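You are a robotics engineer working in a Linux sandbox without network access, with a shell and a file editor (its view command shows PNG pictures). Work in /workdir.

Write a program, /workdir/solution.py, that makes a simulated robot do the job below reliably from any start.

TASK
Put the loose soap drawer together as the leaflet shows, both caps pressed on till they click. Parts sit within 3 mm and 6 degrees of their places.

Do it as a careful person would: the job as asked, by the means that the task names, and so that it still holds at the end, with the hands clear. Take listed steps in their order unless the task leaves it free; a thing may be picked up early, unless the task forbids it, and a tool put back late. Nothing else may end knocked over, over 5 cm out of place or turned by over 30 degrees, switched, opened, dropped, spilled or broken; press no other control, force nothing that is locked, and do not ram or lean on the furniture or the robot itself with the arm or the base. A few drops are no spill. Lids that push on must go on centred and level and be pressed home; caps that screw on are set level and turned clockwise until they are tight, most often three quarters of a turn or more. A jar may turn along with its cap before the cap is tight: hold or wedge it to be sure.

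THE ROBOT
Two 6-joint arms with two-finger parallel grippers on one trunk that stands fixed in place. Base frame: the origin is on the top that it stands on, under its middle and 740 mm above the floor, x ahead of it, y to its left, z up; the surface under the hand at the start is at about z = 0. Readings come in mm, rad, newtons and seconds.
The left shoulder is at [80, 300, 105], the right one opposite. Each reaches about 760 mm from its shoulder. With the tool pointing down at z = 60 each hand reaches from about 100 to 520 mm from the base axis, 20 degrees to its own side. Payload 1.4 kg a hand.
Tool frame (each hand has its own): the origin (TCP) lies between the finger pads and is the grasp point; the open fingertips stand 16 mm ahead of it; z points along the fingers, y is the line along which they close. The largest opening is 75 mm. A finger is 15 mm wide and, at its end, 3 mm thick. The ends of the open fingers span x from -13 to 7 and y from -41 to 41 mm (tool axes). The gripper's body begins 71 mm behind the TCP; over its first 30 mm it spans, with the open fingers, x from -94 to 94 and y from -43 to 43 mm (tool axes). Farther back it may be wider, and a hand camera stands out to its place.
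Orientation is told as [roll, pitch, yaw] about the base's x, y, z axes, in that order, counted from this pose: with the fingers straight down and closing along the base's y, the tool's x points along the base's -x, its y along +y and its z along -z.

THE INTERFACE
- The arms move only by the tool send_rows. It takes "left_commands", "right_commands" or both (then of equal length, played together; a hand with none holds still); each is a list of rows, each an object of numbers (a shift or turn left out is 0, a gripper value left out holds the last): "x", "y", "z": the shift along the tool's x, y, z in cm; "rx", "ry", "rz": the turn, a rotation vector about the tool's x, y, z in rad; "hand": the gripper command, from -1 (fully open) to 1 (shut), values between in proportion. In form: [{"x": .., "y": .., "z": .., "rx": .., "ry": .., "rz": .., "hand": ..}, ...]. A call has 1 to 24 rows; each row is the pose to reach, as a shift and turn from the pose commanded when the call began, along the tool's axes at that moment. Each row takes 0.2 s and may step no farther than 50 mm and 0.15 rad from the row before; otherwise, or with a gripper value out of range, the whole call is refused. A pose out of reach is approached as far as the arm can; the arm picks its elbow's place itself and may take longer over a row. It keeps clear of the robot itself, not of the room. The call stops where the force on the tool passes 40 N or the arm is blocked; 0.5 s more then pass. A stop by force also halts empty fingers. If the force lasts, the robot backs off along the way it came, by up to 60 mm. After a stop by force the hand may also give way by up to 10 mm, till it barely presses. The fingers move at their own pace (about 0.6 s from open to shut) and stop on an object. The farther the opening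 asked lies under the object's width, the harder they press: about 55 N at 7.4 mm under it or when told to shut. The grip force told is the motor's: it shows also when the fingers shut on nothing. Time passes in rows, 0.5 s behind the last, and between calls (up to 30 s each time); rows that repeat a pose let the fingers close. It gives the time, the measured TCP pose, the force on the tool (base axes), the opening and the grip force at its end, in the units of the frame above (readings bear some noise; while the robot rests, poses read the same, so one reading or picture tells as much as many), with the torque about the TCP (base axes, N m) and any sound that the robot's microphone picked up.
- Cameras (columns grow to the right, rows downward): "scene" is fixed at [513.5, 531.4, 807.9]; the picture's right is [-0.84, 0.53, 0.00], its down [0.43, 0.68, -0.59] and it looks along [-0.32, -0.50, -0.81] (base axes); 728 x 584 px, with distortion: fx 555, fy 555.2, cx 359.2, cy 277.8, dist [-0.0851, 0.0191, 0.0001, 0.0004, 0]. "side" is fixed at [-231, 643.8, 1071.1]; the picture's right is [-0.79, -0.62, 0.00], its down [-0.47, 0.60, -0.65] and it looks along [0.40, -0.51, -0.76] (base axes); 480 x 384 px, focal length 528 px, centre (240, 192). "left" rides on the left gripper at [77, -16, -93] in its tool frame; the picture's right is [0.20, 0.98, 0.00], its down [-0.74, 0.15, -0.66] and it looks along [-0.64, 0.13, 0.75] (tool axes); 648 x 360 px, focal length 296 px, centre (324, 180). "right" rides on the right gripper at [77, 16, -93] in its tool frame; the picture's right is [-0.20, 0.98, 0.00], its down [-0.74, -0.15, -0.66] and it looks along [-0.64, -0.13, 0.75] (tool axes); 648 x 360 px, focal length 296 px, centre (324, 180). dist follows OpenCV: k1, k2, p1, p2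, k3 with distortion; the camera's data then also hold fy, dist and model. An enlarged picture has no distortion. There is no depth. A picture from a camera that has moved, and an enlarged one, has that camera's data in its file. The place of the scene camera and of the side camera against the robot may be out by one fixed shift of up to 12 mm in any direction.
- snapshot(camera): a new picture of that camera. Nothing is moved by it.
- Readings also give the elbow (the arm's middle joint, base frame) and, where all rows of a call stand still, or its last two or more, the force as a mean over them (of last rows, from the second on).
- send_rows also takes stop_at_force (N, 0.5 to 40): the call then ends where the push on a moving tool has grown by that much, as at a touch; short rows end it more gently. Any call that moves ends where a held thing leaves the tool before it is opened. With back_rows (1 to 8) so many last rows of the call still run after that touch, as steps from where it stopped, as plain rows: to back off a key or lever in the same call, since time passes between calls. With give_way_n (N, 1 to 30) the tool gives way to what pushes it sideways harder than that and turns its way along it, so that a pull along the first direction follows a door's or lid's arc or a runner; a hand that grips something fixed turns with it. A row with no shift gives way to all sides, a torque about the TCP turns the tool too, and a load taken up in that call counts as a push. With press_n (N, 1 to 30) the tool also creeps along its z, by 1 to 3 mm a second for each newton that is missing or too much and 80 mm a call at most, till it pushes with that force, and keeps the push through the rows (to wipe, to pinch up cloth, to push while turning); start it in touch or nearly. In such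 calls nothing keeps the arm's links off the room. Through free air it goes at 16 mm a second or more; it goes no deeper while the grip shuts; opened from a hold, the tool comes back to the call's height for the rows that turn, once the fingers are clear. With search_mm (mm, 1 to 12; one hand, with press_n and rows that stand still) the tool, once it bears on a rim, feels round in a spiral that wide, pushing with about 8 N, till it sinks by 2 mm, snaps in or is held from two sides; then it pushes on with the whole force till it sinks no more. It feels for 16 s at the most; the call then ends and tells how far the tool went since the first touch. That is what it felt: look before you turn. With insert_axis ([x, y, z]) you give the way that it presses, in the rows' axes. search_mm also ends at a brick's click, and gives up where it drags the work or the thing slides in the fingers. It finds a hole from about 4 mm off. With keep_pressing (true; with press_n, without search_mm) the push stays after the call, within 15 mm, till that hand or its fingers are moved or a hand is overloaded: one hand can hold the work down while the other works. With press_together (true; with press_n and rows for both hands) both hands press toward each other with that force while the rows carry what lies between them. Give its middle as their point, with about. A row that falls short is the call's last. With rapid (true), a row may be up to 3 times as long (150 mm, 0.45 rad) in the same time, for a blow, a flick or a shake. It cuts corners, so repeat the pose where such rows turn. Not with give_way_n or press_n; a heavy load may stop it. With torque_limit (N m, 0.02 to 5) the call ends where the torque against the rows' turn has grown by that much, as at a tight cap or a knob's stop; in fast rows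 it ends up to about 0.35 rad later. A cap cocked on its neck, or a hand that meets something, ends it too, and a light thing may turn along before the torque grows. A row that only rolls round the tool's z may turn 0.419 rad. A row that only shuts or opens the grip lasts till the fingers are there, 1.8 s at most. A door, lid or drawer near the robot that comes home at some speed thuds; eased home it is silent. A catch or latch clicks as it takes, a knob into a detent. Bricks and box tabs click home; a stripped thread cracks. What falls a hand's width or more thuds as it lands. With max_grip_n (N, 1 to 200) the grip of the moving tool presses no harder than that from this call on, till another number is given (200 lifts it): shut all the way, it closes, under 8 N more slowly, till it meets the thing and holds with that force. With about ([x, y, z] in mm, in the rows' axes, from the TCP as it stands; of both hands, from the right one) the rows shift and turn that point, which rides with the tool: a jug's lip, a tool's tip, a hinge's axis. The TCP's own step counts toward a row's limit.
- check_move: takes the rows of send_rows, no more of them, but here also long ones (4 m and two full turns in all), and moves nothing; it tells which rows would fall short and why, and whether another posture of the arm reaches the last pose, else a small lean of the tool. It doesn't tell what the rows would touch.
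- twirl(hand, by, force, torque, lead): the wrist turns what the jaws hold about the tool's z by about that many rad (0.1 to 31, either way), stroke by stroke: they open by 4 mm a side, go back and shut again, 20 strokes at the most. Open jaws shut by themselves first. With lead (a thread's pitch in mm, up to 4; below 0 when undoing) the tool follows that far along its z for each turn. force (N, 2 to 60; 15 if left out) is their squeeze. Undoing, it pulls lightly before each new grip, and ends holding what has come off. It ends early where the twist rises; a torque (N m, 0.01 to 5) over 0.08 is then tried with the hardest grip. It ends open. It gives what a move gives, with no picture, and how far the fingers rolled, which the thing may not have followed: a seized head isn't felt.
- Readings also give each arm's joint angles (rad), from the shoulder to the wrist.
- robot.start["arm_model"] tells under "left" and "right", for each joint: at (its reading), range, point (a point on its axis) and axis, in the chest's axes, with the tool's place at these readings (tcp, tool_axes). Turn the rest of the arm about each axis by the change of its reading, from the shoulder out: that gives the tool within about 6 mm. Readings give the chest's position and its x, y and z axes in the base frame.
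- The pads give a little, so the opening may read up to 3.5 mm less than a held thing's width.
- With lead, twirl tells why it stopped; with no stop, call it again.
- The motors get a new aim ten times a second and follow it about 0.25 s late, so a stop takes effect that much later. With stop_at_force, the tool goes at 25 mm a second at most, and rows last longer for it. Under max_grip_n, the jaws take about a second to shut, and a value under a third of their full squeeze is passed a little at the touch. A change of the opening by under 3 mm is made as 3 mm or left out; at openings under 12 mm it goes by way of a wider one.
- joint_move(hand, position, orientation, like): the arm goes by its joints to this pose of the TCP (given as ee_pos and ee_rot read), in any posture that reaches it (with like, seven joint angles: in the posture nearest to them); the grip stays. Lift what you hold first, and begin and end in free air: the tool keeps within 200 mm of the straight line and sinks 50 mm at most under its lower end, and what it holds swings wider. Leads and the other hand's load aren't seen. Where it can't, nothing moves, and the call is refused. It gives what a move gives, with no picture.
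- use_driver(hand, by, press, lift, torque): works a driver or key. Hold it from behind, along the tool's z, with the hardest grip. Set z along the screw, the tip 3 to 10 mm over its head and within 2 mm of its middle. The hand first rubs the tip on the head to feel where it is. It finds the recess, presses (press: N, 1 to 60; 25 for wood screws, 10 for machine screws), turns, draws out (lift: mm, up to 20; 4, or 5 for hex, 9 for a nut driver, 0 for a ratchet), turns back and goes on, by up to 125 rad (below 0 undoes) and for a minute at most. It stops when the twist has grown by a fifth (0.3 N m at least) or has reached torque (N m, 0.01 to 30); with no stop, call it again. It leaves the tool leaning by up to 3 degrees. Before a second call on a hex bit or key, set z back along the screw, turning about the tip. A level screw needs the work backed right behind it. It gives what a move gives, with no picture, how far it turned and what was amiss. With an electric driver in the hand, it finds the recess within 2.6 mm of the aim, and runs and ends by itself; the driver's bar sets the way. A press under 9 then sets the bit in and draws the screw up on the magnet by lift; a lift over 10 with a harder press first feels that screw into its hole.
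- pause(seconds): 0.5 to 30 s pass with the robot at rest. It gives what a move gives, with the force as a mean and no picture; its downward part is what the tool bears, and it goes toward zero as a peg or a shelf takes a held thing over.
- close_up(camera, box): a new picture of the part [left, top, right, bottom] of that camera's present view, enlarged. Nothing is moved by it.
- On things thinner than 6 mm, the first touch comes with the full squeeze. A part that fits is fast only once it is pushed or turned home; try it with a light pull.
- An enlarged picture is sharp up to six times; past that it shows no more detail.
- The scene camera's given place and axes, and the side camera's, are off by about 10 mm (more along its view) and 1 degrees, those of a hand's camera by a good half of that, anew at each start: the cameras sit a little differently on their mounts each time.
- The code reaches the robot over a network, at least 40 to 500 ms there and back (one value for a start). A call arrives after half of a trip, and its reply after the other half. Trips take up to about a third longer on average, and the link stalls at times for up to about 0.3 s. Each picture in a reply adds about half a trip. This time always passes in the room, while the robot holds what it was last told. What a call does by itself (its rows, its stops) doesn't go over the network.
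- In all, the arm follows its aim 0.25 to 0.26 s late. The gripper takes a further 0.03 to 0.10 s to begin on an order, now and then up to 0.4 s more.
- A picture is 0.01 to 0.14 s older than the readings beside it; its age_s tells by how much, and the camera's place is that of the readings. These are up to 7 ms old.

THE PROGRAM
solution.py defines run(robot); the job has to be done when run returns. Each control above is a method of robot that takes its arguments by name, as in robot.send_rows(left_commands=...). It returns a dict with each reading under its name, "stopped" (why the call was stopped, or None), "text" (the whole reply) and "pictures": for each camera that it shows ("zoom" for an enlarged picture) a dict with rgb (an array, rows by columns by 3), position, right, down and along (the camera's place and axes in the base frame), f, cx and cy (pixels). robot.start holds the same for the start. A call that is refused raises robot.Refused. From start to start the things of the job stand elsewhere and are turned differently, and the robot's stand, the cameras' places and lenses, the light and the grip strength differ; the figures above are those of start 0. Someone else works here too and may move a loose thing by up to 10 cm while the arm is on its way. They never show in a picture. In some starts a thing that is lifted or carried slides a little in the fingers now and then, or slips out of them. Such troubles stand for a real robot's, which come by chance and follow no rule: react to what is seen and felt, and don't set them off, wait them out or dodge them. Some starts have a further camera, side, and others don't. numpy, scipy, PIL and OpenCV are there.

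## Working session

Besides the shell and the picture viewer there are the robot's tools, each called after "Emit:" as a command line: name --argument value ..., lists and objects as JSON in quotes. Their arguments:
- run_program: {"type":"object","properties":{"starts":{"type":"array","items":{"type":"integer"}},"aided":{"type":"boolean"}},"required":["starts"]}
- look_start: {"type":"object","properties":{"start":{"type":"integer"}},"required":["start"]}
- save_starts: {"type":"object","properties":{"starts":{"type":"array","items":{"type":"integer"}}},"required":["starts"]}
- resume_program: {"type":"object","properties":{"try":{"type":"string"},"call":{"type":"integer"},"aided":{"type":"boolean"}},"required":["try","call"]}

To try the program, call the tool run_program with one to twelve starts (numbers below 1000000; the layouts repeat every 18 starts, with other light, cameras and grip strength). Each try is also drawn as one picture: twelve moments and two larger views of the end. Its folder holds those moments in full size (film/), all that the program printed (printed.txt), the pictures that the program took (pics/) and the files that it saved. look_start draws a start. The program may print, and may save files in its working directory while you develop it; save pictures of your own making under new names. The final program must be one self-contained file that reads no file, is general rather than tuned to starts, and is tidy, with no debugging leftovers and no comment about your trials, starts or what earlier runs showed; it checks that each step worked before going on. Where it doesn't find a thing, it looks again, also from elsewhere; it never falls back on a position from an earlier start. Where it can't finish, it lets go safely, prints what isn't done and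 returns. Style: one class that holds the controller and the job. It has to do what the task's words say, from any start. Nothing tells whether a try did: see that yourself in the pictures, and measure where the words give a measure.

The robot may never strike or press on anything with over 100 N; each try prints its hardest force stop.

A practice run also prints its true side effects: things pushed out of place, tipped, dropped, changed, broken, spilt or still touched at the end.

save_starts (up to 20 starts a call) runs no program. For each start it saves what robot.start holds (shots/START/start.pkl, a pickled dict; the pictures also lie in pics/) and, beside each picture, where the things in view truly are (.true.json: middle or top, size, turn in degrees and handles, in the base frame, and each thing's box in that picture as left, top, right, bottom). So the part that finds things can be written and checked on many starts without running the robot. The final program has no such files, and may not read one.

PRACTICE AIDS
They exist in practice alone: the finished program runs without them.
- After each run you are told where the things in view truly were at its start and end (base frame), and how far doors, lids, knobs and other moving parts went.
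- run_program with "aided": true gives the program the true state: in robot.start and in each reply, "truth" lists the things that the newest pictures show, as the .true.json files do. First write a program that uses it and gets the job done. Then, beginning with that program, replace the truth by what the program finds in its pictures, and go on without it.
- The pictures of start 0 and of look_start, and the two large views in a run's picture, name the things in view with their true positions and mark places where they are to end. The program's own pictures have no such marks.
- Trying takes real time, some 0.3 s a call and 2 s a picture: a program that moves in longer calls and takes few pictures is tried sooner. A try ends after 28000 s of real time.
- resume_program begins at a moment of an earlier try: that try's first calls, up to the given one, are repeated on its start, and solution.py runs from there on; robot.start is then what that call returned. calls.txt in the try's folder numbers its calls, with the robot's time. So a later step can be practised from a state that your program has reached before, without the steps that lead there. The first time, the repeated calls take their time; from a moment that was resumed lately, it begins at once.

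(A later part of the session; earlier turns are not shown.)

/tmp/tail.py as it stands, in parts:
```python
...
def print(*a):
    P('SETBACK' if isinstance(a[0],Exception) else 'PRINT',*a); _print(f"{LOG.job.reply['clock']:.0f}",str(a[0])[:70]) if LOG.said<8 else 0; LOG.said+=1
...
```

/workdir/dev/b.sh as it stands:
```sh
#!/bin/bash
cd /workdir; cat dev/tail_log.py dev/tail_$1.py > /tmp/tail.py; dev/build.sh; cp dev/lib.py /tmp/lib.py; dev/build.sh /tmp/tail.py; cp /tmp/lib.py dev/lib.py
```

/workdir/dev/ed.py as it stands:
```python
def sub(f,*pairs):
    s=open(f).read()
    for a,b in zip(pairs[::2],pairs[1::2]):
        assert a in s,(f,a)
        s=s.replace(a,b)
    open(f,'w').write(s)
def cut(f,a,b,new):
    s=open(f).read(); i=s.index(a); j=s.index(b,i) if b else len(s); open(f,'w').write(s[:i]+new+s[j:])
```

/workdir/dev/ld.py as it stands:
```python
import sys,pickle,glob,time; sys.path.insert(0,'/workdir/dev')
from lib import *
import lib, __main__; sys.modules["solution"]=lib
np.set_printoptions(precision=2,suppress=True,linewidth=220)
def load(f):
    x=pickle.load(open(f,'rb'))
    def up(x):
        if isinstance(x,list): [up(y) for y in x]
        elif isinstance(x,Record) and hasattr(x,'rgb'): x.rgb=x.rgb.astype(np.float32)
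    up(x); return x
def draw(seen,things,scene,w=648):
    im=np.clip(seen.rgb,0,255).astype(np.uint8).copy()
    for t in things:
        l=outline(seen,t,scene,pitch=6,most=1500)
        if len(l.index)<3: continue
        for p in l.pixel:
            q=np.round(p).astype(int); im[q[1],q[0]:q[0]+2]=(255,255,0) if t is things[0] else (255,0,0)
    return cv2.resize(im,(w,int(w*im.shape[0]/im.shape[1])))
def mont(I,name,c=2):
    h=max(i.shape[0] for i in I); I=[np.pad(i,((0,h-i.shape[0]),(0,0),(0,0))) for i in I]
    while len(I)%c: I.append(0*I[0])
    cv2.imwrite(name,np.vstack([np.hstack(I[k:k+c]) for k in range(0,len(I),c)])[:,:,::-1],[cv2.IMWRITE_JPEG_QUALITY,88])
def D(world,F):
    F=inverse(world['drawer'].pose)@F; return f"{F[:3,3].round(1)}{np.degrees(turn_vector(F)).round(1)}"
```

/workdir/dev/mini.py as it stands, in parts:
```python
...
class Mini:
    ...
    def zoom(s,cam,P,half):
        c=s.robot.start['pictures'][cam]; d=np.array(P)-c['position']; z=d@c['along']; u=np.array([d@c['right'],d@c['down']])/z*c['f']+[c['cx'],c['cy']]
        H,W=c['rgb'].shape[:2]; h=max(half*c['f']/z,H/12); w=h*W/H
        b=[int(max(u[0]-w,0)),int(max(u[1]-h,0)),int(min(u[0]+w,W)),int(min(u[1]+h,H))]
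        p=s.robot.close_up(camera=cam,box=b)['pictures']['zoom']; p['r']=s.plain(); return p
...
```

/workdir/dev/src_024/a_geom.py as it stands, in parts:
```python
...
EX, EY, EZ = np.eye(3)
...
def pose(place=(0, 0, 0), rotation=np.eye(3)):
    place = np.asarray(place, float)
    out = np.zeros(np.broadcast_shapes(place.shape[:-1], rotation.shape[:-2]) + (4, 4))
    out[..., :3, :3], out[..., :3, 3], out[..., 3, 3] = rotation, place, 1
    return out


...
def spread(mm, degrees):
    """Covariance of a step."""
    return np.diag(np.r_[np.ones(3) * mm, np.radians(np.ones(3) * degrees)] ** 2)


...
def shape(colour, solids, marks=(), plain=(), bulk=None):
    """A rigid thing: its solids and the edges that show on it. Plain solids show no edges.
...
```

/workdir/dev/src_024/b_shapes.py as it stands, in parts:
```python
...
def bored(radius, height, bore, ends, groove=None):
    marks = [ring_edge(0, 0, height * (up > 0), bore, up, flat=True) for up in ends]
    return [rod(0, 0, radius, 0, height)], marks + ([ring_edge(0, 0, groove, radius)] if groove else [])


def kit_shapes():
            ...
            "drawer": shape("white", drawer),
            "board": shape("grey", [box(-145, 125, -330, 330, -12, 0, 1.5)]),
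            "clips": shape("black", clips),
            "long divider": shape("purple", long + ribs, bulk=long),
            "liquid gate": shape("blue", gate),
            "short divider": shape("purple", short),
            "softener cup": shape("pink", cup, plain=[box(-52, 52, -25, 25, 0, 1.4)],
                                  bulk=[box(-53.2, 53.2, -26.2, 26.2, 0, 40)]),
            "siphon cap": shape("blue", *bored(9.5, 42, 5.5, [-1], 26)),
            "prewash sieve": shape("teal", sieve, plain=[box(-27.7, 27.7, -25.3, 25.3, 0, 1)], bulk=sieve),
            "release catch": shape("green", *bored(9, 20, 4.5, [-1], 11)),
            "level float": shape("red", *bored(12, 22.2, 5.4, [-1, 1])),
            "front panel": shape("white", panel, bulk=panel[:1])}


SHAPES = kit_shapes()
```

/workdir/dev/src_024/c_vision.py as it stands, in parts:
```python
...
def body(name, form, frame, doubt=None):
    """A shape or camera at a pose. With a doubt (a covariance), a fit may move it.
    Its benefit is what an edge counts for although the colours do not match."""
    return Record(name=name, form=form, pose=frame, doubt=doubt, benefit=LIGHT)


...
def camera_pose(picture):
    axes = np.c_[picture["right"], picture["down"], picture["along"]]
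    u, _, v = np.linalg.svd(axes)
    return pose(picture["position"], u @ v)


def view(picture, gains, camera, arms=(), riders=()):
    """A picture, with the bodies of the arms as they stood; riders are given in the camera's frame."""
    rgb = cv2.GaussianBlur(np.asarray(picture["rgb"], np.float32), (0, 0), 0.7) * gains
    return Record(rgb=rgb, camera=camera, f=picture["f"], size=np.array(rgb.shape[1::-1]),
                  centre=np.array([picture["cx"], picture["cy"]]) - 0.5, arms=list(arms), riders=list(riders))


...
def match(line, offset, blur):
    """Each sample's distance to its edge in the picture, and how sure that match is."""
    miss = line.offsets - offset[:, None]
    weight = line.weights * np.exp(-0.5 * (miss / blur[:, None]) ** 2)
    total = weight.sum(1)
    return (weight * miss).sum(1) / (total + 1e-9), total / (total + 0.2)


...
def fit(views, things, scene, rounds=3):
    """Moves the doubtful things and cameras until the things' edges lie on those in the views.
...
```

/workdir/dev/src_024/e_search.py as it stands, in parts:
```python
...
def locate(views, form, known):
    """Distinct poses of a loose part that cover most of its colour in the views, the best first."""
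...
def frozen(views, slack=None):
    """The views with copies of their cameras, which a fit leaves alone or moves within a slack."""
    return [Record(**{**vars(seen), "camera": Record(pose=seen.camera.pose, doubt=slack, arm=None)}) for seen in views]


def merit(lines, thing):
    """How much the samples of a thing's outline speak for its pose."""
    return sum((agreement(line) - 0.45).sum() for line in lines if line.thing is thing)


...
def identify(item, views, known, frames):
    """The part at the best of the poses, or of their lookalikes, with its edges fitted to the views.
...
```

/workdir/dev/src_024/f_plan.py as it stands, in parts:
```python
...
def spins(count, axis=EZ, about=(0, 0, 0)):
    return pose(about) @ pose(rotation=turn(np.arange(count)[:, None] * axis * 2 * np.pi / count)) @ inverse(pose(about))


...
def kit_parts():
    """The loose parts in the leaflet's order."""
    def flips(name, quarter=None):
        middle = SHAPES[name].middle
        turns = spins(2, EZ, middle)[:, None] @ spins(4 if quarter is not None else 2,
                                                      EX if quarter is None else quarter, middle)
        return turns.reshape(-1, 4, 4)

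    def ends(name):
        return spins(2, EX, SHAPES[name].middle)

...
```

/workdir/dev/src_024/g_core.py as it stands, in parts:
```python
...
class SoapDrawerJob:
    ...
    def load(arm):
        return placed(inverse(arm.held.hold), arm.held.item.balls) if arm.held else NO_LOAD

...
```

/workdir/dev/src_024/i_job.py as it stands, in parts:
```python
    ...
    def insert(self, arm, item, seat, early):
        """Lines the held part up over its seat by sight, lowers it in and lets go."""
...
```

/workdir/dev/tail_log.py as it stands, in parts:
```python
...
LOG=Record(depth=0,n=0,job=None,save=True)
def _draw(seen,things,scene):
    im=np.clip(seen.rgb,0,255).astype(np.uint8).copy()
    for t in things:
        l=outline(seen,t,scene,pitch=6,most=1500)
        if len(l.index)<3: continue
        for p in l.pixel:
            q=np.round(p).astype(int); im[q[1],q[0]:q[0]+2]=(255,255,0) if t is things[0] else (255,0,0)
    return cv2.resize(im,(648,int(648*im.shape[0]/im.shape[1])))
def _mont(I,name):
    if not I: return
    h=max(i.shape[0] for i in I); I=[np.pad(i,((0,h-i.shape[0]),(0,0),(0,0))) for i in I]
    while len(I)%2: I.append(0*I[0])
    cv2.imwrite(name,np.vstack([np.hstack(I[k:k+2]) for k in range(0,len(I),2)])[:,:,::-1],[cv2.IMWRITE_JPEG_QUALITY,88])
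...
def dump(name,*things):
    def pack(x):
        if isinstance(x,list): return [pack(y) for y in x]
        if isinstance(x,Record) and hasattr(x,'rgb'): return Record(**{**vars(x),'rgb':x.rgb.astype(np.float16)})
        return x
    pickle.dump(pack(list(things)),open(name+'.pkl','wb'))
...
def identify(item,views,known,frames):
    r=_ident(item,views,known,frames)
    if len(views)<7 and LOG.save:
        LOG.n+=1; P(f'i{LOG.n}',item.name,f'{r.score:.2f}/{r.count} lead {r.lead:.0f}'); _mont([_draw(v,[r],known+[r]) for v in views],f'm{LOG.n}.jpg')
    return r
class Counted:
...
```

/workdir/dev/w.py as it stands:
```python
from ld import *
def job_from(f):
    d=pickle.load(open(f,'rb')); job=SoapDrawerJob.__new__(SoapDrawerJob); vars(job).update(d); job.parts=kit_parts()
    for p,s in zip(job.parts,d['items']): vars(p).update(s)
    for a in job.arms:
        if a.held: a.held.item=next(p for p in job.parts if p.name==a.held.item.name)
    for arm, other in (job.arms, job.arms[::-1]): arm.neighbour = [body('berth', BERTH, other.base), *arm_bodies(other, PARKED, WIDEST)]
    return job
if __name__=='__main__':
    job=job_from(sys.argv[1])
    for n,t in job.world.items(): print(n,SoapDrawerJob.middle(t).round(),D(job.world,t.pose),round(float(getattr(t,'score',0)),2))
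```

```bash
cd /workdir && for s in 223 226 227 228 229 230; do echo == $s; grep -E "release|put_aside" runs/024_start$s/log.txt | grep -v " take " | cut -c1-120; done
```

```text
== 223
 678.6#364   i50 release catch 0.77/183 lead 6
 683.8#367   i51 release catch 0.67/276 lead 12
 683.8#367  inspected release catch [ 149.7 -289.9   -3.2][ 64.4 -74.4 -70.2] 0.67 12.0
 683.8#367  way release catch right hand_over 6.6 
 711.1#378  way release catch right hand_over 5.7 
 747.7#394  way release catch left insert 1.2 0.0
 804.0#444 SETBACK the release catch does not go in
 807.5#445  way release catch left set_down 4.2 0.0
 836.7#459   i65 release catch 0.81/222 lead 5
 845.7#463   i66 release catch 0.73/332 lead 13
 845.7#463  inspected release catch [-123.2  162.2   20.2][-41.1 173.8  -1.1] 0.73 13.0
 845.7#463  way release catch left hand_over 4.0 
 863.9#472  way release catch left hand_over 3.6 
 907.2#488  way release catch right insert 1.1 0.0
== 226
 515.1#295   i43 release catch 0.72/160 lead 11
 522.0#298   i44 release catch 0.69/238 lead 14
 522.0#298  inspected release catch [ 153.9 -280.5   -2.8][ 66.7 -65.1 -70.2] 0.69 14.0
 522.0#298  way release catch right hand_over 6.9 
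 544.1#307  way release catch right hand_over 6.1 
 579.3#320  way release catch left insert 0.7 0.0
 626.0#366 SETBACK the release catch does not go in
 629.1#367  way release catch left insert 1.2 0.0
 679.7#416 SETBACK the release catch does not go in
 682.8#417  way release catch left insert 2.0 0.0
 739.1#468 SETBACK the release catch does not go in
 742.2#469  put_aside
 774.6#485   i74 release catch 0.76/220 lead 2
 784.1#489   i75 release catch 0.75/327 lead 10
 792.8#493   i76 release catch 0.75/437 lead 7
 797.2#496   i77 release catch 0.80/456 lead 3
 797.2#496  inspected release catch [-197.6   67.3  -12.6][ -1.4  -0.6 -11.1] 0.8 3.0
 797.2#496  way release catch left insert 2.9 0.0
 812.4#505  way release catch left insert 3.2 0.0
 862.5#546 SETBACK the release catch does not go in
 865.2#547  way release catch left insert 4.0 0.0
 911.8#595 SETBACK the release catch does not go in
 914.9#596  way release catch left insert 3.4 0.0
 956.8#641 SETBACK the release catch does not go in
 959.8#642  put_aside
 986.5#656   i105 release catch 0.80/219 lead 0
 994.1#660   i106 release catch 0.68/326 lead 7
1008.0#665   i107 release catch 0.70/438 lead 9
1012.5#668   i108 release catch 0.65/549 lead 10
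1012.5#668  inspected release catch [-193.3 -140.9    8.2][-177.   -27.1   -1.6] 0.65 10.0
1012.5#668  way release catch right hand_over 3.9 
1046.2#682  way release catch right hand_over 3.6 
1081.8#699  way release catch left insert 3.7 0.0
== 227
 481.1#286   i40 release catch 0.70/184 lead 9
 486.5#289   i41 release catch 0.74/294 lead 8
 493.0#292   i42 release catch 0.72/404 lead 2
 500.4#296   i43 release catch 0.66/495 lead 6
 500.4#296  inspected release catch [  55.6 -363.5   -3.7][-67.5 -66.4 -71.5] 0.66 6.0
 500.4#296  way release catch right hand_over 5.4 
 519.4#307  way release catch right hand_over 4.9 
 555.3#322  way release catch left insert 0.6 0.0
 609.4#373 SETBACK the release catch does not go in
 612.3#374  way release catch left insert 2.4 0.0
 653.9#420 SETBACK the release catch does not go in
 656.9#421  way release catch left insert 3.3 0.0
 695.2#465 SETBACK the release catch does not go in
 697.8#466  put_aside
 722.6#480   i73 release catch 0.85/219 lead 6
 728.2#483   i74 release catch 0.83/329 lead 6
 736.9#487   i75 release catch 0.81/427 lead 17
 736.9#487  inspected release catch [-187.9  -23.2    7.9][  1.7 179.3  -1. ] 0.81 17.0
 736.9#487  way release catch right hand_over 4.1 
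 758.2#497  way release catch right hand_over 3.5 
 790.7#512  way release catch left insert 2.6 0.0
== 228
 643.8#331   i46 release catch 0.80/194 lead 6
 649.2#334   i47 release catch 0.79/268 lead 1
 658.2#338   i48 release catch 0.76/357 lead 8
 664.2#341   i49 release catch 0.78/446 lead 21
 664.2#341  inspected release catch [  10.2 -333.8   -3.3][ 69.1  67.7 -70.8] 0.78 21.0
 664.2#341  way release catch right hand_over 8.1 
 688.4#350  way release catch right hand_over 7.3 
 729.5#364  way release catch left insert 0.6 0.0
== 229
 545.4#306   i43 release catch 0.73/220 lead 2
 555.0#310   i44 release catch 0.69/275 lead 1
 559.1#313   i45 release catch 0.69/439 lead 1
 562.6#316   i46 release catch 0.70/550 lead 2
 562.6#316  inspected release catch [  88.1 -370.9    8.1][179.5 -11.4   1.1] 0.7 2.0
 562.6#316  way release catch right hand_over 3.9 
 582.5#326  way release catch right hand_over 3.5 
 621.3#342  way release catch left insert 0.6 0.0
== 230
 754.2#342   i45 release catch 0.93/182 lead 25
 754.2#342  inspected release catch [ -13.  -270.9   -0.4][   1.3    0.3 -128.4] 0.93 25.0
 754.2#342  way release catch right insert 3.5 0.0
 777.2#352  way release catch right insert 2.1 0.0
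```

View /workdir/runs/024_start227/m43.jpg

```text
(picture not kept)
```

```bash
cd /workdir && python3 - <<'EOF'
import cv2,numpy as np
I=[]
for f in ['024_start230/m45','024_start229/m43','024_start227/m73','024_start228/m46']:
    im=cv2.imread(f'runs/{f}.jpg')
    for k in (0,1): I.append(cv2.resize(im[50:310,648*k+194:648*k+454],None,fx=1.5,fy=1.5,interpolation=cv2.INTER_CUBIC))
cv2.imwrite('/tmp/e.jpg',np.vstack([np.hstack(I[:4]),np.hstack(I[4:])]))
EOF
sed -n '/^def rod/,/^def hull/p;/^def ring_edge/,/^def shape/p' src/a_geom.py; sed -n '/^def shape/,/^def ray/p' src/a_geom.py
```

```text
def rod(x, y, radius, z0, z1, bevel=1.0):
    return Record(kind="rod", low=np.array([x - radius, y - radius, z0], float),
                  high=np.array([x + radius, y + radius, z1], float), bevel=bevel)


def hull(corners):
def ring_edge(x, y, z, radius, up=0, bevel=0.0, flat=False):
    """A circle about z: a rim that faces up or down, a mark on an end face, or a groove."""
    angle = np.linspace(0, 2 * np.pi, int(radius * 4.2), endpoint=False)
    out = np.c_[np.cos(angle), np.sin(angle), 0 * angle]
    end = np.tile(EZ * up, (len(out), 1))
    return np.c_[out * radius + [x, y, z], np.cross(EZ, out), end if up else out,
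                 end if flat else out, np.full(len(out), bevel)]


def solid_edges(solid):
    low, high = solid.low, solid.high
    if solid.kind == "rod":
        (x, y, _), radius = (low + high) / 2, (high[0] - low[0]) / 2
        flank = line_edge((x, y, low[2] + 1), (x, y, high[2] - 1), 0 * EZ, 0 * EZ)
        flanks = [np.c_[flank[:, :-1], np.full(len(flank), side * radius)] for side in (1, -1)]
        return flanks + [ring_edge(x, y, low[2], radius, -1, solid.bevel),
                         ring_edge(x, y, high[2], radius, 1, solid.bevel)]
    edges = []
    if solid.kind == "box":
        for along in range(3):
            i, j = (along + 1) % 3, (along + 2) % 3
            for si, sj in ((1, 1), (1, -1), (-1, 1), (-1, -1)):
                a = low.copy()
                a[i], a[j] = (high if si > 0 else low)[i], (high if sj > 0 else low)[j]
                b = a + np.eye(3)[along] * (high - low)
                edges.append(line_edge(a, b, np.eye(3)[i] * si, np.eye(3)[j] * sj, solid.bevel))
        return edges
    on = np.abs(solid.corners @ solid.planes[:, :3].T + solid.planes[:, 3]) < 1e-3
    for i, j in zip(*np.triu_indices(len(solid.planes), 1)):
        ends = solid.corners[on[:, i] & on[:, j]]
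        if len(ends) == 2:
            edges.append(line_edge(*ends, solid.planes[i, :3], solid.planes[j, :3]))
    return edges


def gaps(solids, points):
    """Signed distance from points to the nearest of the solids."""
    least = np.full(points.shape[:-1], np.inf)
    for solid in solids:
        if solid.kind == "hull":
            gap = (points @ solid.planes[:, :3].T + solid.planes[:, 3]).max(-1)
        else:
            half = (solid.high - solid.low) / 2
            x, y, z = np.moveaxis(np.abs(points - solid.low - half), -1, 0)
            if solid.kind == "rod":
                x, y, z = np.hypot(x, y) - half[0], -half[1], z - half[2]
            else:
                x, y, z = x - half[0], y - half[1], z - half[2]
            gap = np.sqrt(np.maximum(x, 0) ** 2 + np.maximum(y, 0) ** 2 + np.maximum(z, 0) ** 2)
            gap += np.minimum(np.maximum(np.maximum(x, y), z), 0)
        least = np.minimum(least, gap)
    return least


def ray_depths(solids, origin, rays, shrink=0.0):
    """How far along each ray, in its own lengths, the first of the solids is met."""
    nearest = np.full(len(rays), np.inf)
    rays = np.where(np.abs(rays) < 1e-9, 1e-9, rays)
    steep = (1 / rays).T
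    for solid in solids:
        if solid.kind == "hull":
            rate = solid.planes[:, :3] @ rays.T
            rate[np.abs(rate) < 1e-9] = 1e-9
            at = -(solid.planes[:, :3] @ origin + solid.planes[:, 3] + shrink)[:, None] / rate
            enter, leave = np.where(rate < 0, at, 0).max(0), np.where(rate > 0, at, np.inf).min(0)
        else:
            inset = shrink + 0.3 * solid.bevel * (shrink > 0)
            a = (solid.low + inset - origin)[:, None] * steep
            b = (solid.high - inset - origin)[:, None] * steep
            enter, leave = np.minimum(a, b).max(0), np.maximum(a, b).min(0)
            if solid.kind == "rod":
                off = origin[:2] - (solid.low + solid.high)[:2] / 2
                square = rays[:, 0] ** 2 + rays[:, 1] ** 2
                middle = -(rays[:, :2] @ off) / square
                radius = (solid.high[0] - solid.low[0]) / 2 - inset
                chord = middle ** 2 - (off @ off - radius ** 2) / square
                chord = np.sign(chord) * np.sqrt(np.abs(chord))
                enter, leave = np.maximum(enter, middle - chord), np.minimum(leave, middle + chord)
        nearest = np.where((enter < leave) & (enter > 0) & (enter < nearest), enter, nearest)
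    return nearest


def shape(colour, solids, marks=(), plain=(), bulk=None):
def shape(colour, solids, marks=(), plain=(), bulk=None):
    """A rigid thing: its solids and the edges that show on it. Plain solids show no edges.
    The bulk is a rough stand-in for the solids."""
    rows = np.vstack([edge for solid in solids for edge in solid_edges(solid)])
    solids = list(solids) + list(plain)
    point, tangent, side1, side2 = np.split(rows[:, :12], 4, axis=1)
    flank = ~side1.any(1)
    filled = [gaps(solids, point + 0.2 * (a * side1 + b * side2)) < 0 for a, b in ((1, -1), (-1, 1), (1, 1))]
    count = np.sum(filled, axis=0)
    hollow = (count == 2) & ~(filled[0] & filled[1]) & ~flank
    rows[hollow & filled[0], 6:9] *= -1
    rows[hollow & filled[1], 9:12] *= -1
    rows[hollow, 12] = 0
    kept = (count == 0) | hollow | flank
    order = np.flatnonzero(kept)
    rows = np.vstack([rows[kept], *marks])
    hollow = np.r_[hollow[kept], np.zeros(len(rows) - len(order), bool)]
    low, high = np.min([s.low for s in solids], 0), np.max([s.high for s in solids], 0)
    return Record(colour=colour, solids=solids, bulk=bulk or solids, edges=rows, hollow=hollow, low=low, high=high,
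                  mark=np.arange(len(rows)) >= len(order), middle=(low + high) / 2,
                  radius=np.linalg.norm(high - low) / 2, lot=np.arange(len(rows)) * 0.618034 % 1)
```

View /tmp/e.jpg

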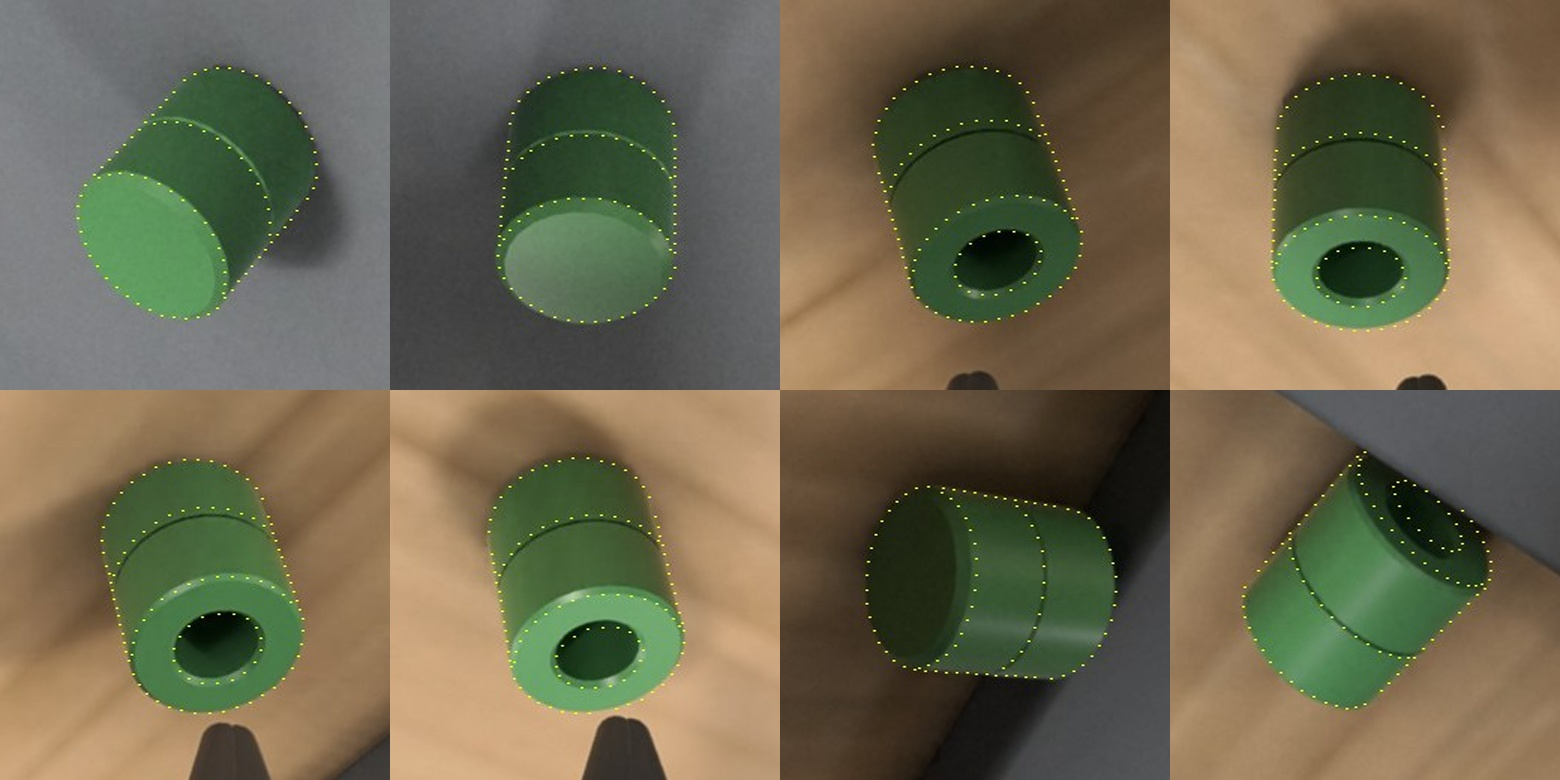

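```bash
cd /workdir && ls runs/024_start227/pics | head -8; ls runs/024_start227/pics | wc -l; sed -n 283,290p runs/024_start227/calls.txt | cut -c1-200; cat runs/024_start227/pics/$(ls runs/024_start227/pics | grep json | tail -1)
```

```text
000_left.json
000_left.png
000_right.json
000_right.png
000_scene.json
000_scene.png
000_side.json
000_side.png
592
283 476.1 s close_up
284 481.1 s send_rows
285 481.2 s close_up
286 481.5 s close_up
287 486.5 s send_rows
288 486.6 s close_up
289 486.7 s close_up
290 493.0 s send_rows
{"position": [182.4, 78.5, 326.4], "right": [0.6179, 0.5898, 0.52], "down": [0.3928, -0.8044, 0.4457], "along": [0.6812, -0.0712, -0.7287], "f": 416.6, "cx": 321.2, "cy": 253.1, "age_s": 0.03}
```

```bash
cd /workdir && ls runs/024_start227/pics | sed -n 300,310p; grep -c close_up runs/024_start227/calls.txt; cd dev; cat > gr.py <<'EOF'
from w import *
import re,json
def zooms(d,name):
    calls=[l.split() for l in open(d+'/calls.txt')]; cu=[int(c[0]) for c in calls if c[-1]=='close_up']
    pics=sorted(glob.glob(d+'/pics/*zoom.png')); out=[]
    assert len(pics)==len(cu),(len(pics),len(cu))
    for l in open(d+'/log.txt'):
        m=re.match(r'.*#(\d+) +i\d+ '+name,l)
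        if m and int(m[1]) in cu:
            f=pics[cu.index(int(m[1]))]; p=json.load(open(f[:-3]+'json')); p['rgb']=cv2.imread(f)[:,:,::-1]
            out.append(view(p,np.ones(3,np.float32),body('c',None,camera_pose(p))))
    return out
if __name__=='__main__':
  for name,args,gs in (('release catch',(9,20,4.5,[-1]),np.arange(8.5,11.6,0.25)),('siphon cap',(9.5,42,5.5,[-1]),np.arange(23.5,27.1,0.25))):
    item=next(i for i in kit_parts() if i.name==name); col=item.form.colour; tot=0
    item.form=shape(col,*bored(*args))
    for d in sorted(glob.glob('../runs/024*')):
        for v in zooms(d,name)[:4]:
            fr=locate([v],item.form,[])
            if not len(fr): continue
            th=identify(item,[v],[body('drawer',SHAPES['drawer'],pose([5000,0,0]))],fr)
            if th.score<0.8 or th.lead<4: continue
            row=[]
            for g in gs:
                t=body(name,shape(col,*bored(*args,g)),th.pose,spread(0.01,0.01)); L=fit(frozen([v]),[t],[t])
                row.append(merit(L,t)-th.merit)
            tot=tot+np.array(row); print(d[-3:],f'{th.score:.2f} {th.lead:.0f}',gs[np.argmax(row)])
    print(name,dict(zip(gs,tot.round())))
EOF
python3 gr.py | sed 's/np.float64//g'
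```

```text
365_zoom.png
369_zoom.json
369_zoom.png
370_zoom.json
370_zoom.png
371_zoom.json
371_zoom.png
372_zoom.json
372_zoom.png
374_zoom.json
374_zoom.png
292
223 0.81 5 10.0
227 0.93 7 10.25
227 0.92 4 9.75
227 0.90 9 10.0
227 0.90 4 9.75
228 0.94 8 10.75
230 0.96 10 10.0
release catch {(8.5): (-77.0), (8.75): (-75.0), (9.0): (-63.0), (9.25): (-46.0), (9.5): (-27.0), (9.75): (-13.0), (10.0): (-7.0), (10.25): (-8.0), (10.5): (-19.0), (10.75): (-39.0), (11.0): (-56.0), (11.25): (-68.0), (11.5): (-71.0)}
228 0.97 7 26.0
229 0.97 12 25.75
siphon cap {(23.5): (-23.0), (23.75): (-23.0), (24.0): (-23.0), (24.25): (-23.0), (24.5): (-22.0), (24.75): (-19.0), (25.0): (-16.0), (25.25): (-12.0), (25.5): (-9.0), (25.75): (-6.0), (26.0): (-6.0), (26.25): (-7.0), (26.5): (-8.0), (26.75): (-8.0), (27.0): (-12.0)}
```

```bash
cd /workdir && sed -i 's/bored(9, 20, 4.5, \[-1\], 11)/bored(9, 20, 4.5, [-1], 10)/' src/b_shapes.py; cat > dev/lg.sh <<'EOF'
#!/bin/bash
# lg.sh dir t0 t1
awk -F'#' -v a=$2 -v b=$3 '$1+0>=a && $1+0<=b' /workdir/runs/$1/log.txt | sed "s/'stop_at_force'/saf/; s/'touching': True/T/; s/stopped in row.*/STOP/; s/  */ /g" | cut -c1-200
EOF
chmod +x dev/lg.sh; dev/lg.sh 024_start223 1010 1213; echo; dev/lg.sh 024_start230 100 215
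```

```text
1013.1#550 glance r 0.89/79 [-0.2 0.4 -0.3]
1022.7#554 glance r 0.99/82 [ 0.1 0.3 -0. ]
1022.7#555 i80 front panel 0.75/302 lead 18
1022.7#555 inspected front panel [ 83.3 -220.4 68.6][ -0.5 175.7 -0. ] 0.75 18.0
1022.7#555 way front panel right hand_over 5.1 
1022.7#555 take right front panel [-7. -0. 2.] [0. 0. 1.] 14.0 
1032.1#558 glance r 0.87/440 [ 0.4 1. -0. ]
1032.1#559 m81 ri ri 0.89/251 moved 2.6 [ 82.3 -220. 68.7][ -0.9 176.6 -0.1] [0.89, 0.89]
1035.9#560 glide r [-0.5 1.4 -0.5] [-0. 0.6 0.3] F [-0.1 -0.1 0.6] {saf: 10} 
1035.9#561 m82 ri 0.84/157 moved 0.6 [ 82.2 -220. 68.6][ -1.3 176.5 -0.3] [0.9]
1037.8#562 glide r [ 0. 0.3 -1.1] [-0.1 0. -0.1] F [-0.4 0.6 0. ] 
1039.7#563 glide r [-0.7 -1.1 -0.8] [-0. 0.1 -0. ] F [ 0.6 -0.1 2. ] {saf: 10} 
1041.2#564 glide r [-0.9 -0.9 -0.7] [ 0.1 0.1 -0.1] F [0.2 0.3 0.9] 
1044.2#566 SETBACK the right hand has not got hold of the front panel
1044.2#566 get_clear
1046.7#567 glide l [ 1.5 -0.7 -0.9] [-0.2 -0.1 0.1] F [ 0.1 0.4 -0.1] {saf: 15} 
1049.3#568 glide r [ 1.2 -0.4 0.6] [ 0.1 -0.4 -0.2] F [ 0.3 1.9 -0.6] {saf: 15} 
1052.4#570 glance r 0.84/510 [ 0.5 0.5 -0.3]
1060.8#574 glance r 0.95/84 [-0.3 -0.1 0.2]
1060.8#575 i83 front panel 0.96/180 lead 1
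1068.0#577 glance r 0.83/408 [-0.4 -0.6 0.4]
1068.0#578 i84 front panel 0.95/297 lead 10
1073.7#580 glance r 0.99/77 [-0.4 -0. 0. ]
1073.7#581 i85 front panel 0.95/409 lead 9
1078.2#583 glance r 0.94/142 [-0.7 -0.3 0.5]
1078.2#584 i86 front panel 0.95/553 lead 15
1078.2#584 inspected front panel [ 97.7 -220. 0.4][-0.1 -0.9 0.2] 0.95 15.0
1078.2#584 way front panel right insert 2.5 3.0
1078.2#584 take right front panel [-6. -2. 69.] [ 0. 0.17 -0.98] 16.8 
1086.0#586 glance r 0.86/413 [0.2 0.5 0.1]
1086.0#587 m87 ri ri 0.90/358 moved 2.4 [ 97.1 -220.8 1. ][-0.9 0.3 0.3] [0.9, 0.9]
1089.8#588 glide r [-1.6 0.4 0.8] [ 0.1 0.5 -0.1] F [-0.1 -0.4 1.2] {saf: 10} 
1089.8#589 m88 ri 0.94/203 moved 0.8 [ 96.9 -220.8 1.5][-1.1 0.3 0.3] [0.94]
1091.9#590 glide r [-1.6 0.7 -0.3] [-0. -0. 0.1] F [0.1 0.4 0.2] 
1093.8#591 glide r [-1.6 0.1 -0.4] [-0. 0.1 0.2] F [ 0.5 -0.4 0.4] {saf: 10} 
1095.3#592 glide r [-0.4 -1. 0.1] [ 0.1 0.2 -0.1] F [ 1.5 -0.1 0.4] 
1096.8#593 got 16.7
1098.6#594 forget front panel
1098.6#594 SETBACK the front panel has slipped from the right hand
1098.6#594 get_clear
1101.2#595 glide r [-0.4 -1.2 1.7] [-0.1 -0.1 -0. ] F [-0.9 -0.2 -0.5] {saf: 15} 
1109.8#599 i89 front panel 0.90/96 lead 16
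1114.1#601 glance r 0.83/376 [-0.4 -0.5 0.1]
1121.6#605 glance r 1.03/81 [-0.2 0.3 -0. ]
1121.6#606 i90 front panel 0.92/194 lead 8
1126.2#608 glance r 0.96/75 [-0.3 -0.3 0.3]
1126.2#609 i91 front panel 0.93/266 lead 19
1126.2#609 inspected front panel [ 97.8 -221.3 0.2][-0.1 -1. 0.2] 0.93 19.0
1126.2#609 way front panel right insert 2.6 0.0
1126.2#609 take right front panel [-6. -2. 72.] [ 0. 0.17 -0.98] 16.8 
1135.8#612 glance r 0.88/418 [-0.3 0.5 -0.2]
1135.8#613 m92 ri ri 0.89/345 moved 2.5 [ 97. -221.8 0.8][-1. 0.2 0.3] [0.9, 0.9]
1139.4#614 glide r [-0. 1.8 -1.8] [-0.1 0.4 -0. ] F [0.2 0.7 0.5] {saf: 10} 
1139.4#615 m93 ri 0.94/195 moved 0.7 [ 96.9 -221.9 1.3][-1.1 0.2 0.3] [0.94]
1141.4#616 glide r [-0.3 0.4 -0.1] [-0.2 0.2 0. ] F [ 0.4 -0.9 0.7] 
1143.3#617 glide r [ 0.7 0.4 -0.9] [-0.1 0. 0.1] F [ 0. -0.7 1.1] {saf: 10} 
1144.8#618 got 16.7
1147.1#619 glide r [1. 0.6 1. ] [-0. 0. 0.1] F [-0.1 0. -2. ] [ 95.7 -222.7 23.3][-1.1 0.2 0.1] {'pace': 5, saf: 25} 
1147.1#619 way front panel right insert 2.6 0.0
1147.1#619 insert
1151.8#621 glance r 0.82/694 [-1. 1.1 -0.2]
1156.4#623 glance l 0.87/431 [ 0.3 0.5 -0. ]
1156.4#627 m94 le ri le si 0.77/660 moved 3.1 [-97.6 0.1 68. ][1.2 1.5 0.3] [0.71, 0.84, 0.71, 0.84]
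1160.1#628 glide r [ 0.4 -0.6 -0.6] [-0.2 0. 0.1] F [-0.3 -0.4 -0.8] [-95.8 0.7 67.6][ 0.2 0. -0.1] {saf: 10} 
1160.1#632 m95 le ri le si 0.78/641 moved 1.7 [-94.7 0. 67.7][ 0.2 -0.2 -0.4] [0.73, 0.84, 0.73, 0.85]
1160.1#632 lower
1163.5#633 glide r [-0.1 -1.3 -1. ] [-0.2 0.1 -0.1] F [-0.2 0.8 -0.1] [-95.4 1.6 63.5][ 0.2 -0. 0.1] {saf: 8} 
1165.0#634 glide r [-1.3 -0.7 -1.1] [-0.2 0.1 -0.1] F [-0.1 1.2 -0.9] [-94.1 1.3 63.6][ 0.2 -0.1 0.1] {saf: 8} 
1166.5#635 glide r [-1.3 -0.6 -1. ] [-0.2 0.2 -0. ] F [-0.2 -0.3 -0.2] [-93.9 1.2 63.6][ 0.2 -0.2 0. ] {saf: 8} 
1168.0#636 glide r [-0.3 -0.1 -0.2] [ 0. 0. -0.2] F [1.5 0.6 0.4] [-94.9 0.2 62.7][-0. -0. 0.2] {saf: 8} 
1170.1#637 glide r [ 0.3 -1. 0.9] [ 0.1 -0. -0.1] F [0.9 1.1 0. ] [-95.8 0.8 54.1][-0.1 0. 0.1] {T, saf: 8} 
1171.8#638 glide r [0. 0.2 0.8] [ 0.1 -0.2 -0. ] F [-0.6 0.1 -1.8] [-95.4 -0.4 56.2][-0.2 0.1 0. ] {saf: 8} 
1173.9#639 glide r [0.4 0.6 0.7] [ 0.1 -0.1 -0. ] F [ 0.7 1. -0.2] [-95.6 -0.8 48.8][-0.1 0.1 0. ] {T, saf: 8} 
1177.6#640 glide r [ 0.9 0.6 -1.1] [-0.1 0.2 -0. ] F [-0.1 -0.2 4.8] [-95.7 -0.7 2.9][ 0.1 -0.2 0. ] {T, saf: 8} 
1177.6#640 let_go
1181.2#642 glide r [-0.4 0.8 0.3] [ 0.1 -0.1 0.1] F [-0.6 -0.7 -0.3] 
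1181.2#645 m96 le sc le 0.85/398 moved 1.6 [-95.3 -0.9 1.8][-0.1 -0.9 -0.1] [0.81, 0.83, 0.81]
1181.2#645 misfit front panel [-0.1 1.1 0.9]
1181.2#645 SITS front panel [-95.6 -0.8 1.8][ 0. -0.4 -0.1]
1181.2#645 check_all
1191.5#648 glance l 0.77/899 [ 0.2 -0.3 -0.3]
1197.7#651 glance r 0.82/930 [-0.2 -0.1 -0.4]
1197.7#652 checked []
1213.0#656 PRINT The soap drawer is put together.

 112.5#30 glance l 0.90/406 [0.1 0.1 0.2]
 115.6#31 glide l [-0.5 0.1 -2.7] [-0. 0.4 0.1] F [-0.3 0.7 0.1] {saf: 10} 
 117.2#32 glide l [-0.1 -0.6 0.1] [-0.1 -0.2 0. ] F [-1.3 0.7 -0.7] 
 119.4#33 glide l [-0. 0.8 -5.3] [ 0.3 -0.3 -0.1] F [ 0.8 3.3 13.1] {T, saf: 15} 
 122.3#34 glide l [0.1 1.7 0.7] [ 0.2 -0.1 -0.2] F [ 0.9 -0.5 0. ] {T, saf: 25} 
 125.2#35 glide l [ 1. -0.1 2.5] [ 0. -0.1 0.2] F [ 1. 0.4 -0.8] 
 128.8#37 glance l 0.87/382 [-0. 0.2 -0.2]
 137.4#41 glance l 0.82/301 [-0.1 -0.7 0.2]
 137.4#42 i2 long divider 0.84/307 lead 68
 137.4#42 inspected long divider [ 30.4 119.3 3.1][ 1.9 -79.8 160.8] 0.84 68.0
 137.4#42 work_free
 137.4#42 tight left 1 15 -0.3 [0. 0. 0.] 55
 137.4#42 tight right 1 15 -0.9 [0. 0. 0.] 4
 137.4#42 tight left 100 15 2.0 [ -9. -22. 0.] 55
 137.4#42 tight right 100 15 2.0 [-17. -17. 0.] 4
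 137.4#42 drag
 137.4#42 SETBACK the long divider cannot be reached
 137.4#42 get_clear
 157.8#44 glance l 0.87/332 [-0.2 0.9 0.4]
 166.6#48 glance l 0.88/352 [ 0.1 0.4 -0.1]
 166.6#49 i3 long divider 0.86/291 lead 62
 166.6#49 inspected long divider [ 30.4 119.3 3. ][ 1.7 -79.6 160.8] 0.86 62.0
 166.6#49 work_free
 166.6#49 tight left 1 15 0.3 [0. 0. 0.] 55
 166.6#49 tight right 1 15 -0.9 [0. 0. 0.] 4
 166.6#49 tight left 56 15 1.7 [-5. 11. 0.] 55
 166.6#49 tight right 56 15 -0.9 [-0. 0. 0.] 4
 166.6#49 drag
 186.3#51 glance l 0.91/376 [-0.1 0.3 0.4]
 189.6#52 glide l [-0.8 -0.7 -0.9] [-0. 0. -0.] F [-1.3 0.5 0.3] {saf: 10} 
 191.2#53 glide l [-0.4 -0.7 -0. ] [-0.3 0.1 -0. ] F [0.2 0.7 0.7] 
 193.7#54 glide l [ 0.9 1. -5.3] [ 0.5 -0.3 -0.1] F [ 1.5 3.9 14.7] {T, saf: 15} 
 196.3#55 glide l [-1.4 1.1 0.8] [ 0.2 -0.1 -0.2] F [ 0.3 -1. -0.5] {T, saf: 25} 
 199.1#56 glide l [ 1.1 -0.8 1.2] [-0.1 -0.1 0. ] F [-0.5 0.3 -0.3] 
 202.6#58 glance l 0.84/377 [ 0.1 -0. -0.2]
 209.7#61 glance r 0.91/497 [ 0.4 0.1 -0.1]
 209.7#62 i4 long divider 0.80/184 lead 34
 209.7#62 inspected long divider [ 31. 131.2 6.8][ -0.5 119.5 -134.5] 0.8 34.0
 209.7#62 work_free
 209.7#62 tight left 1 15 2.5 [0. 0. 0.] 55
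 209.7#62 tight right 1 15 -1.1 [0. 0. 0.] 55
 209.7#62 take left long divider [-43. -10. 28.] [-0.17 0.98 0. ] 55 ('TIGHT', array([-81., -13., 27.]), array([-0.17, 0.99, 0. ]))
```

```bash
cd /workdir && python3 - <<'EOF'
import sys; sys.path.insert(0,'dev')
from ed import *
cut('src/f_plan.py','    def flips(name','    def ends(name','''    def flips(name):
        middle = (SHAPES[name].bulk[0].low + SHAPES[name].bulk[0].high) / 2
        return (spins(2, EZ, middle)[:, None] @ spins(2, EX, middle)).reshape(-1, 4, 4)

''')
sub('dev/tail_log.py',"_mont([_draw(v,[r],known+[r]) for v in views],f'm{LOG.n}.jpg')","_mont([_draw(v,[r],known+[r]) for v in views],f'm{LOG.n}.jpg')\n        if r.score<0.8: dump(f'i{LOG.n}',item.name,views,known,frames)")
EOF
dev/b.sh a; grep -h inspected runs/024*/log.txt | awk '{print $3,$4,$(NF-1),$NF}' | sort | awk '{k=$1" "$2; a[k]=a[k]" "$3"/"$4} END{for(k in a) print k,a[k]}'; du -sh runs; df -h . | tail -1
```

```text
front panel  0.75/18.0 0.86/25.0 0.89/14.0 0.93/12.0 0.93/19.0 0.94/2.0 0.95/15.0 0.95/27.0
siphon cap  0.89/23.0 0.89/25.0 0.91/23.0 0.91/24.0 0.91/38.0 0.93/33.0 0.95/25.0
release catch  0.65/10.0 0.66/6.0 0.67/12.0 0.69/14.0 0.7/2.0 0.73/13.0 0.78/21.0 0.8/3.0 0.81/17.0 0.93/25.0
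prewash sieve  0.67/21.0 0.78/84.0 0.84/113.0 0.84/117.0 0.88/99.0 0.9/53.0 0.9/79.0
short divider  0.83/24.0 0.84/16.0 0.93/14.0 0.95/26.0 0.95/28.0 0.95/30.0 0.97/18.0 0.97/20.0 0.98/31.0
level float  0.92/inf 0.92/inf 0.94/inf 0.96/inf 0.98/inf 0.98/inf 0.99/inf
liquid gate  0.78/22.0 0.8/28.0 0.84/30.0 0.87/22.0 0.9/19.0 0.94/34.0
long divider  0.67/75.0 0.8/34.0 0.83/56.0 0.83/59.0 0.84/61.0 0.84/64.0 0.84/68.0 0.86/62.0 0.92/59.0
softener cup  0.86/113.0 0.88/81.0 0.88/88.0 0.91/108.0 0.91/85.0 0.92/104.0 0.92/108.0
5.3G	runs
/dev/vda        252G  6.9G   75G   9% /
```

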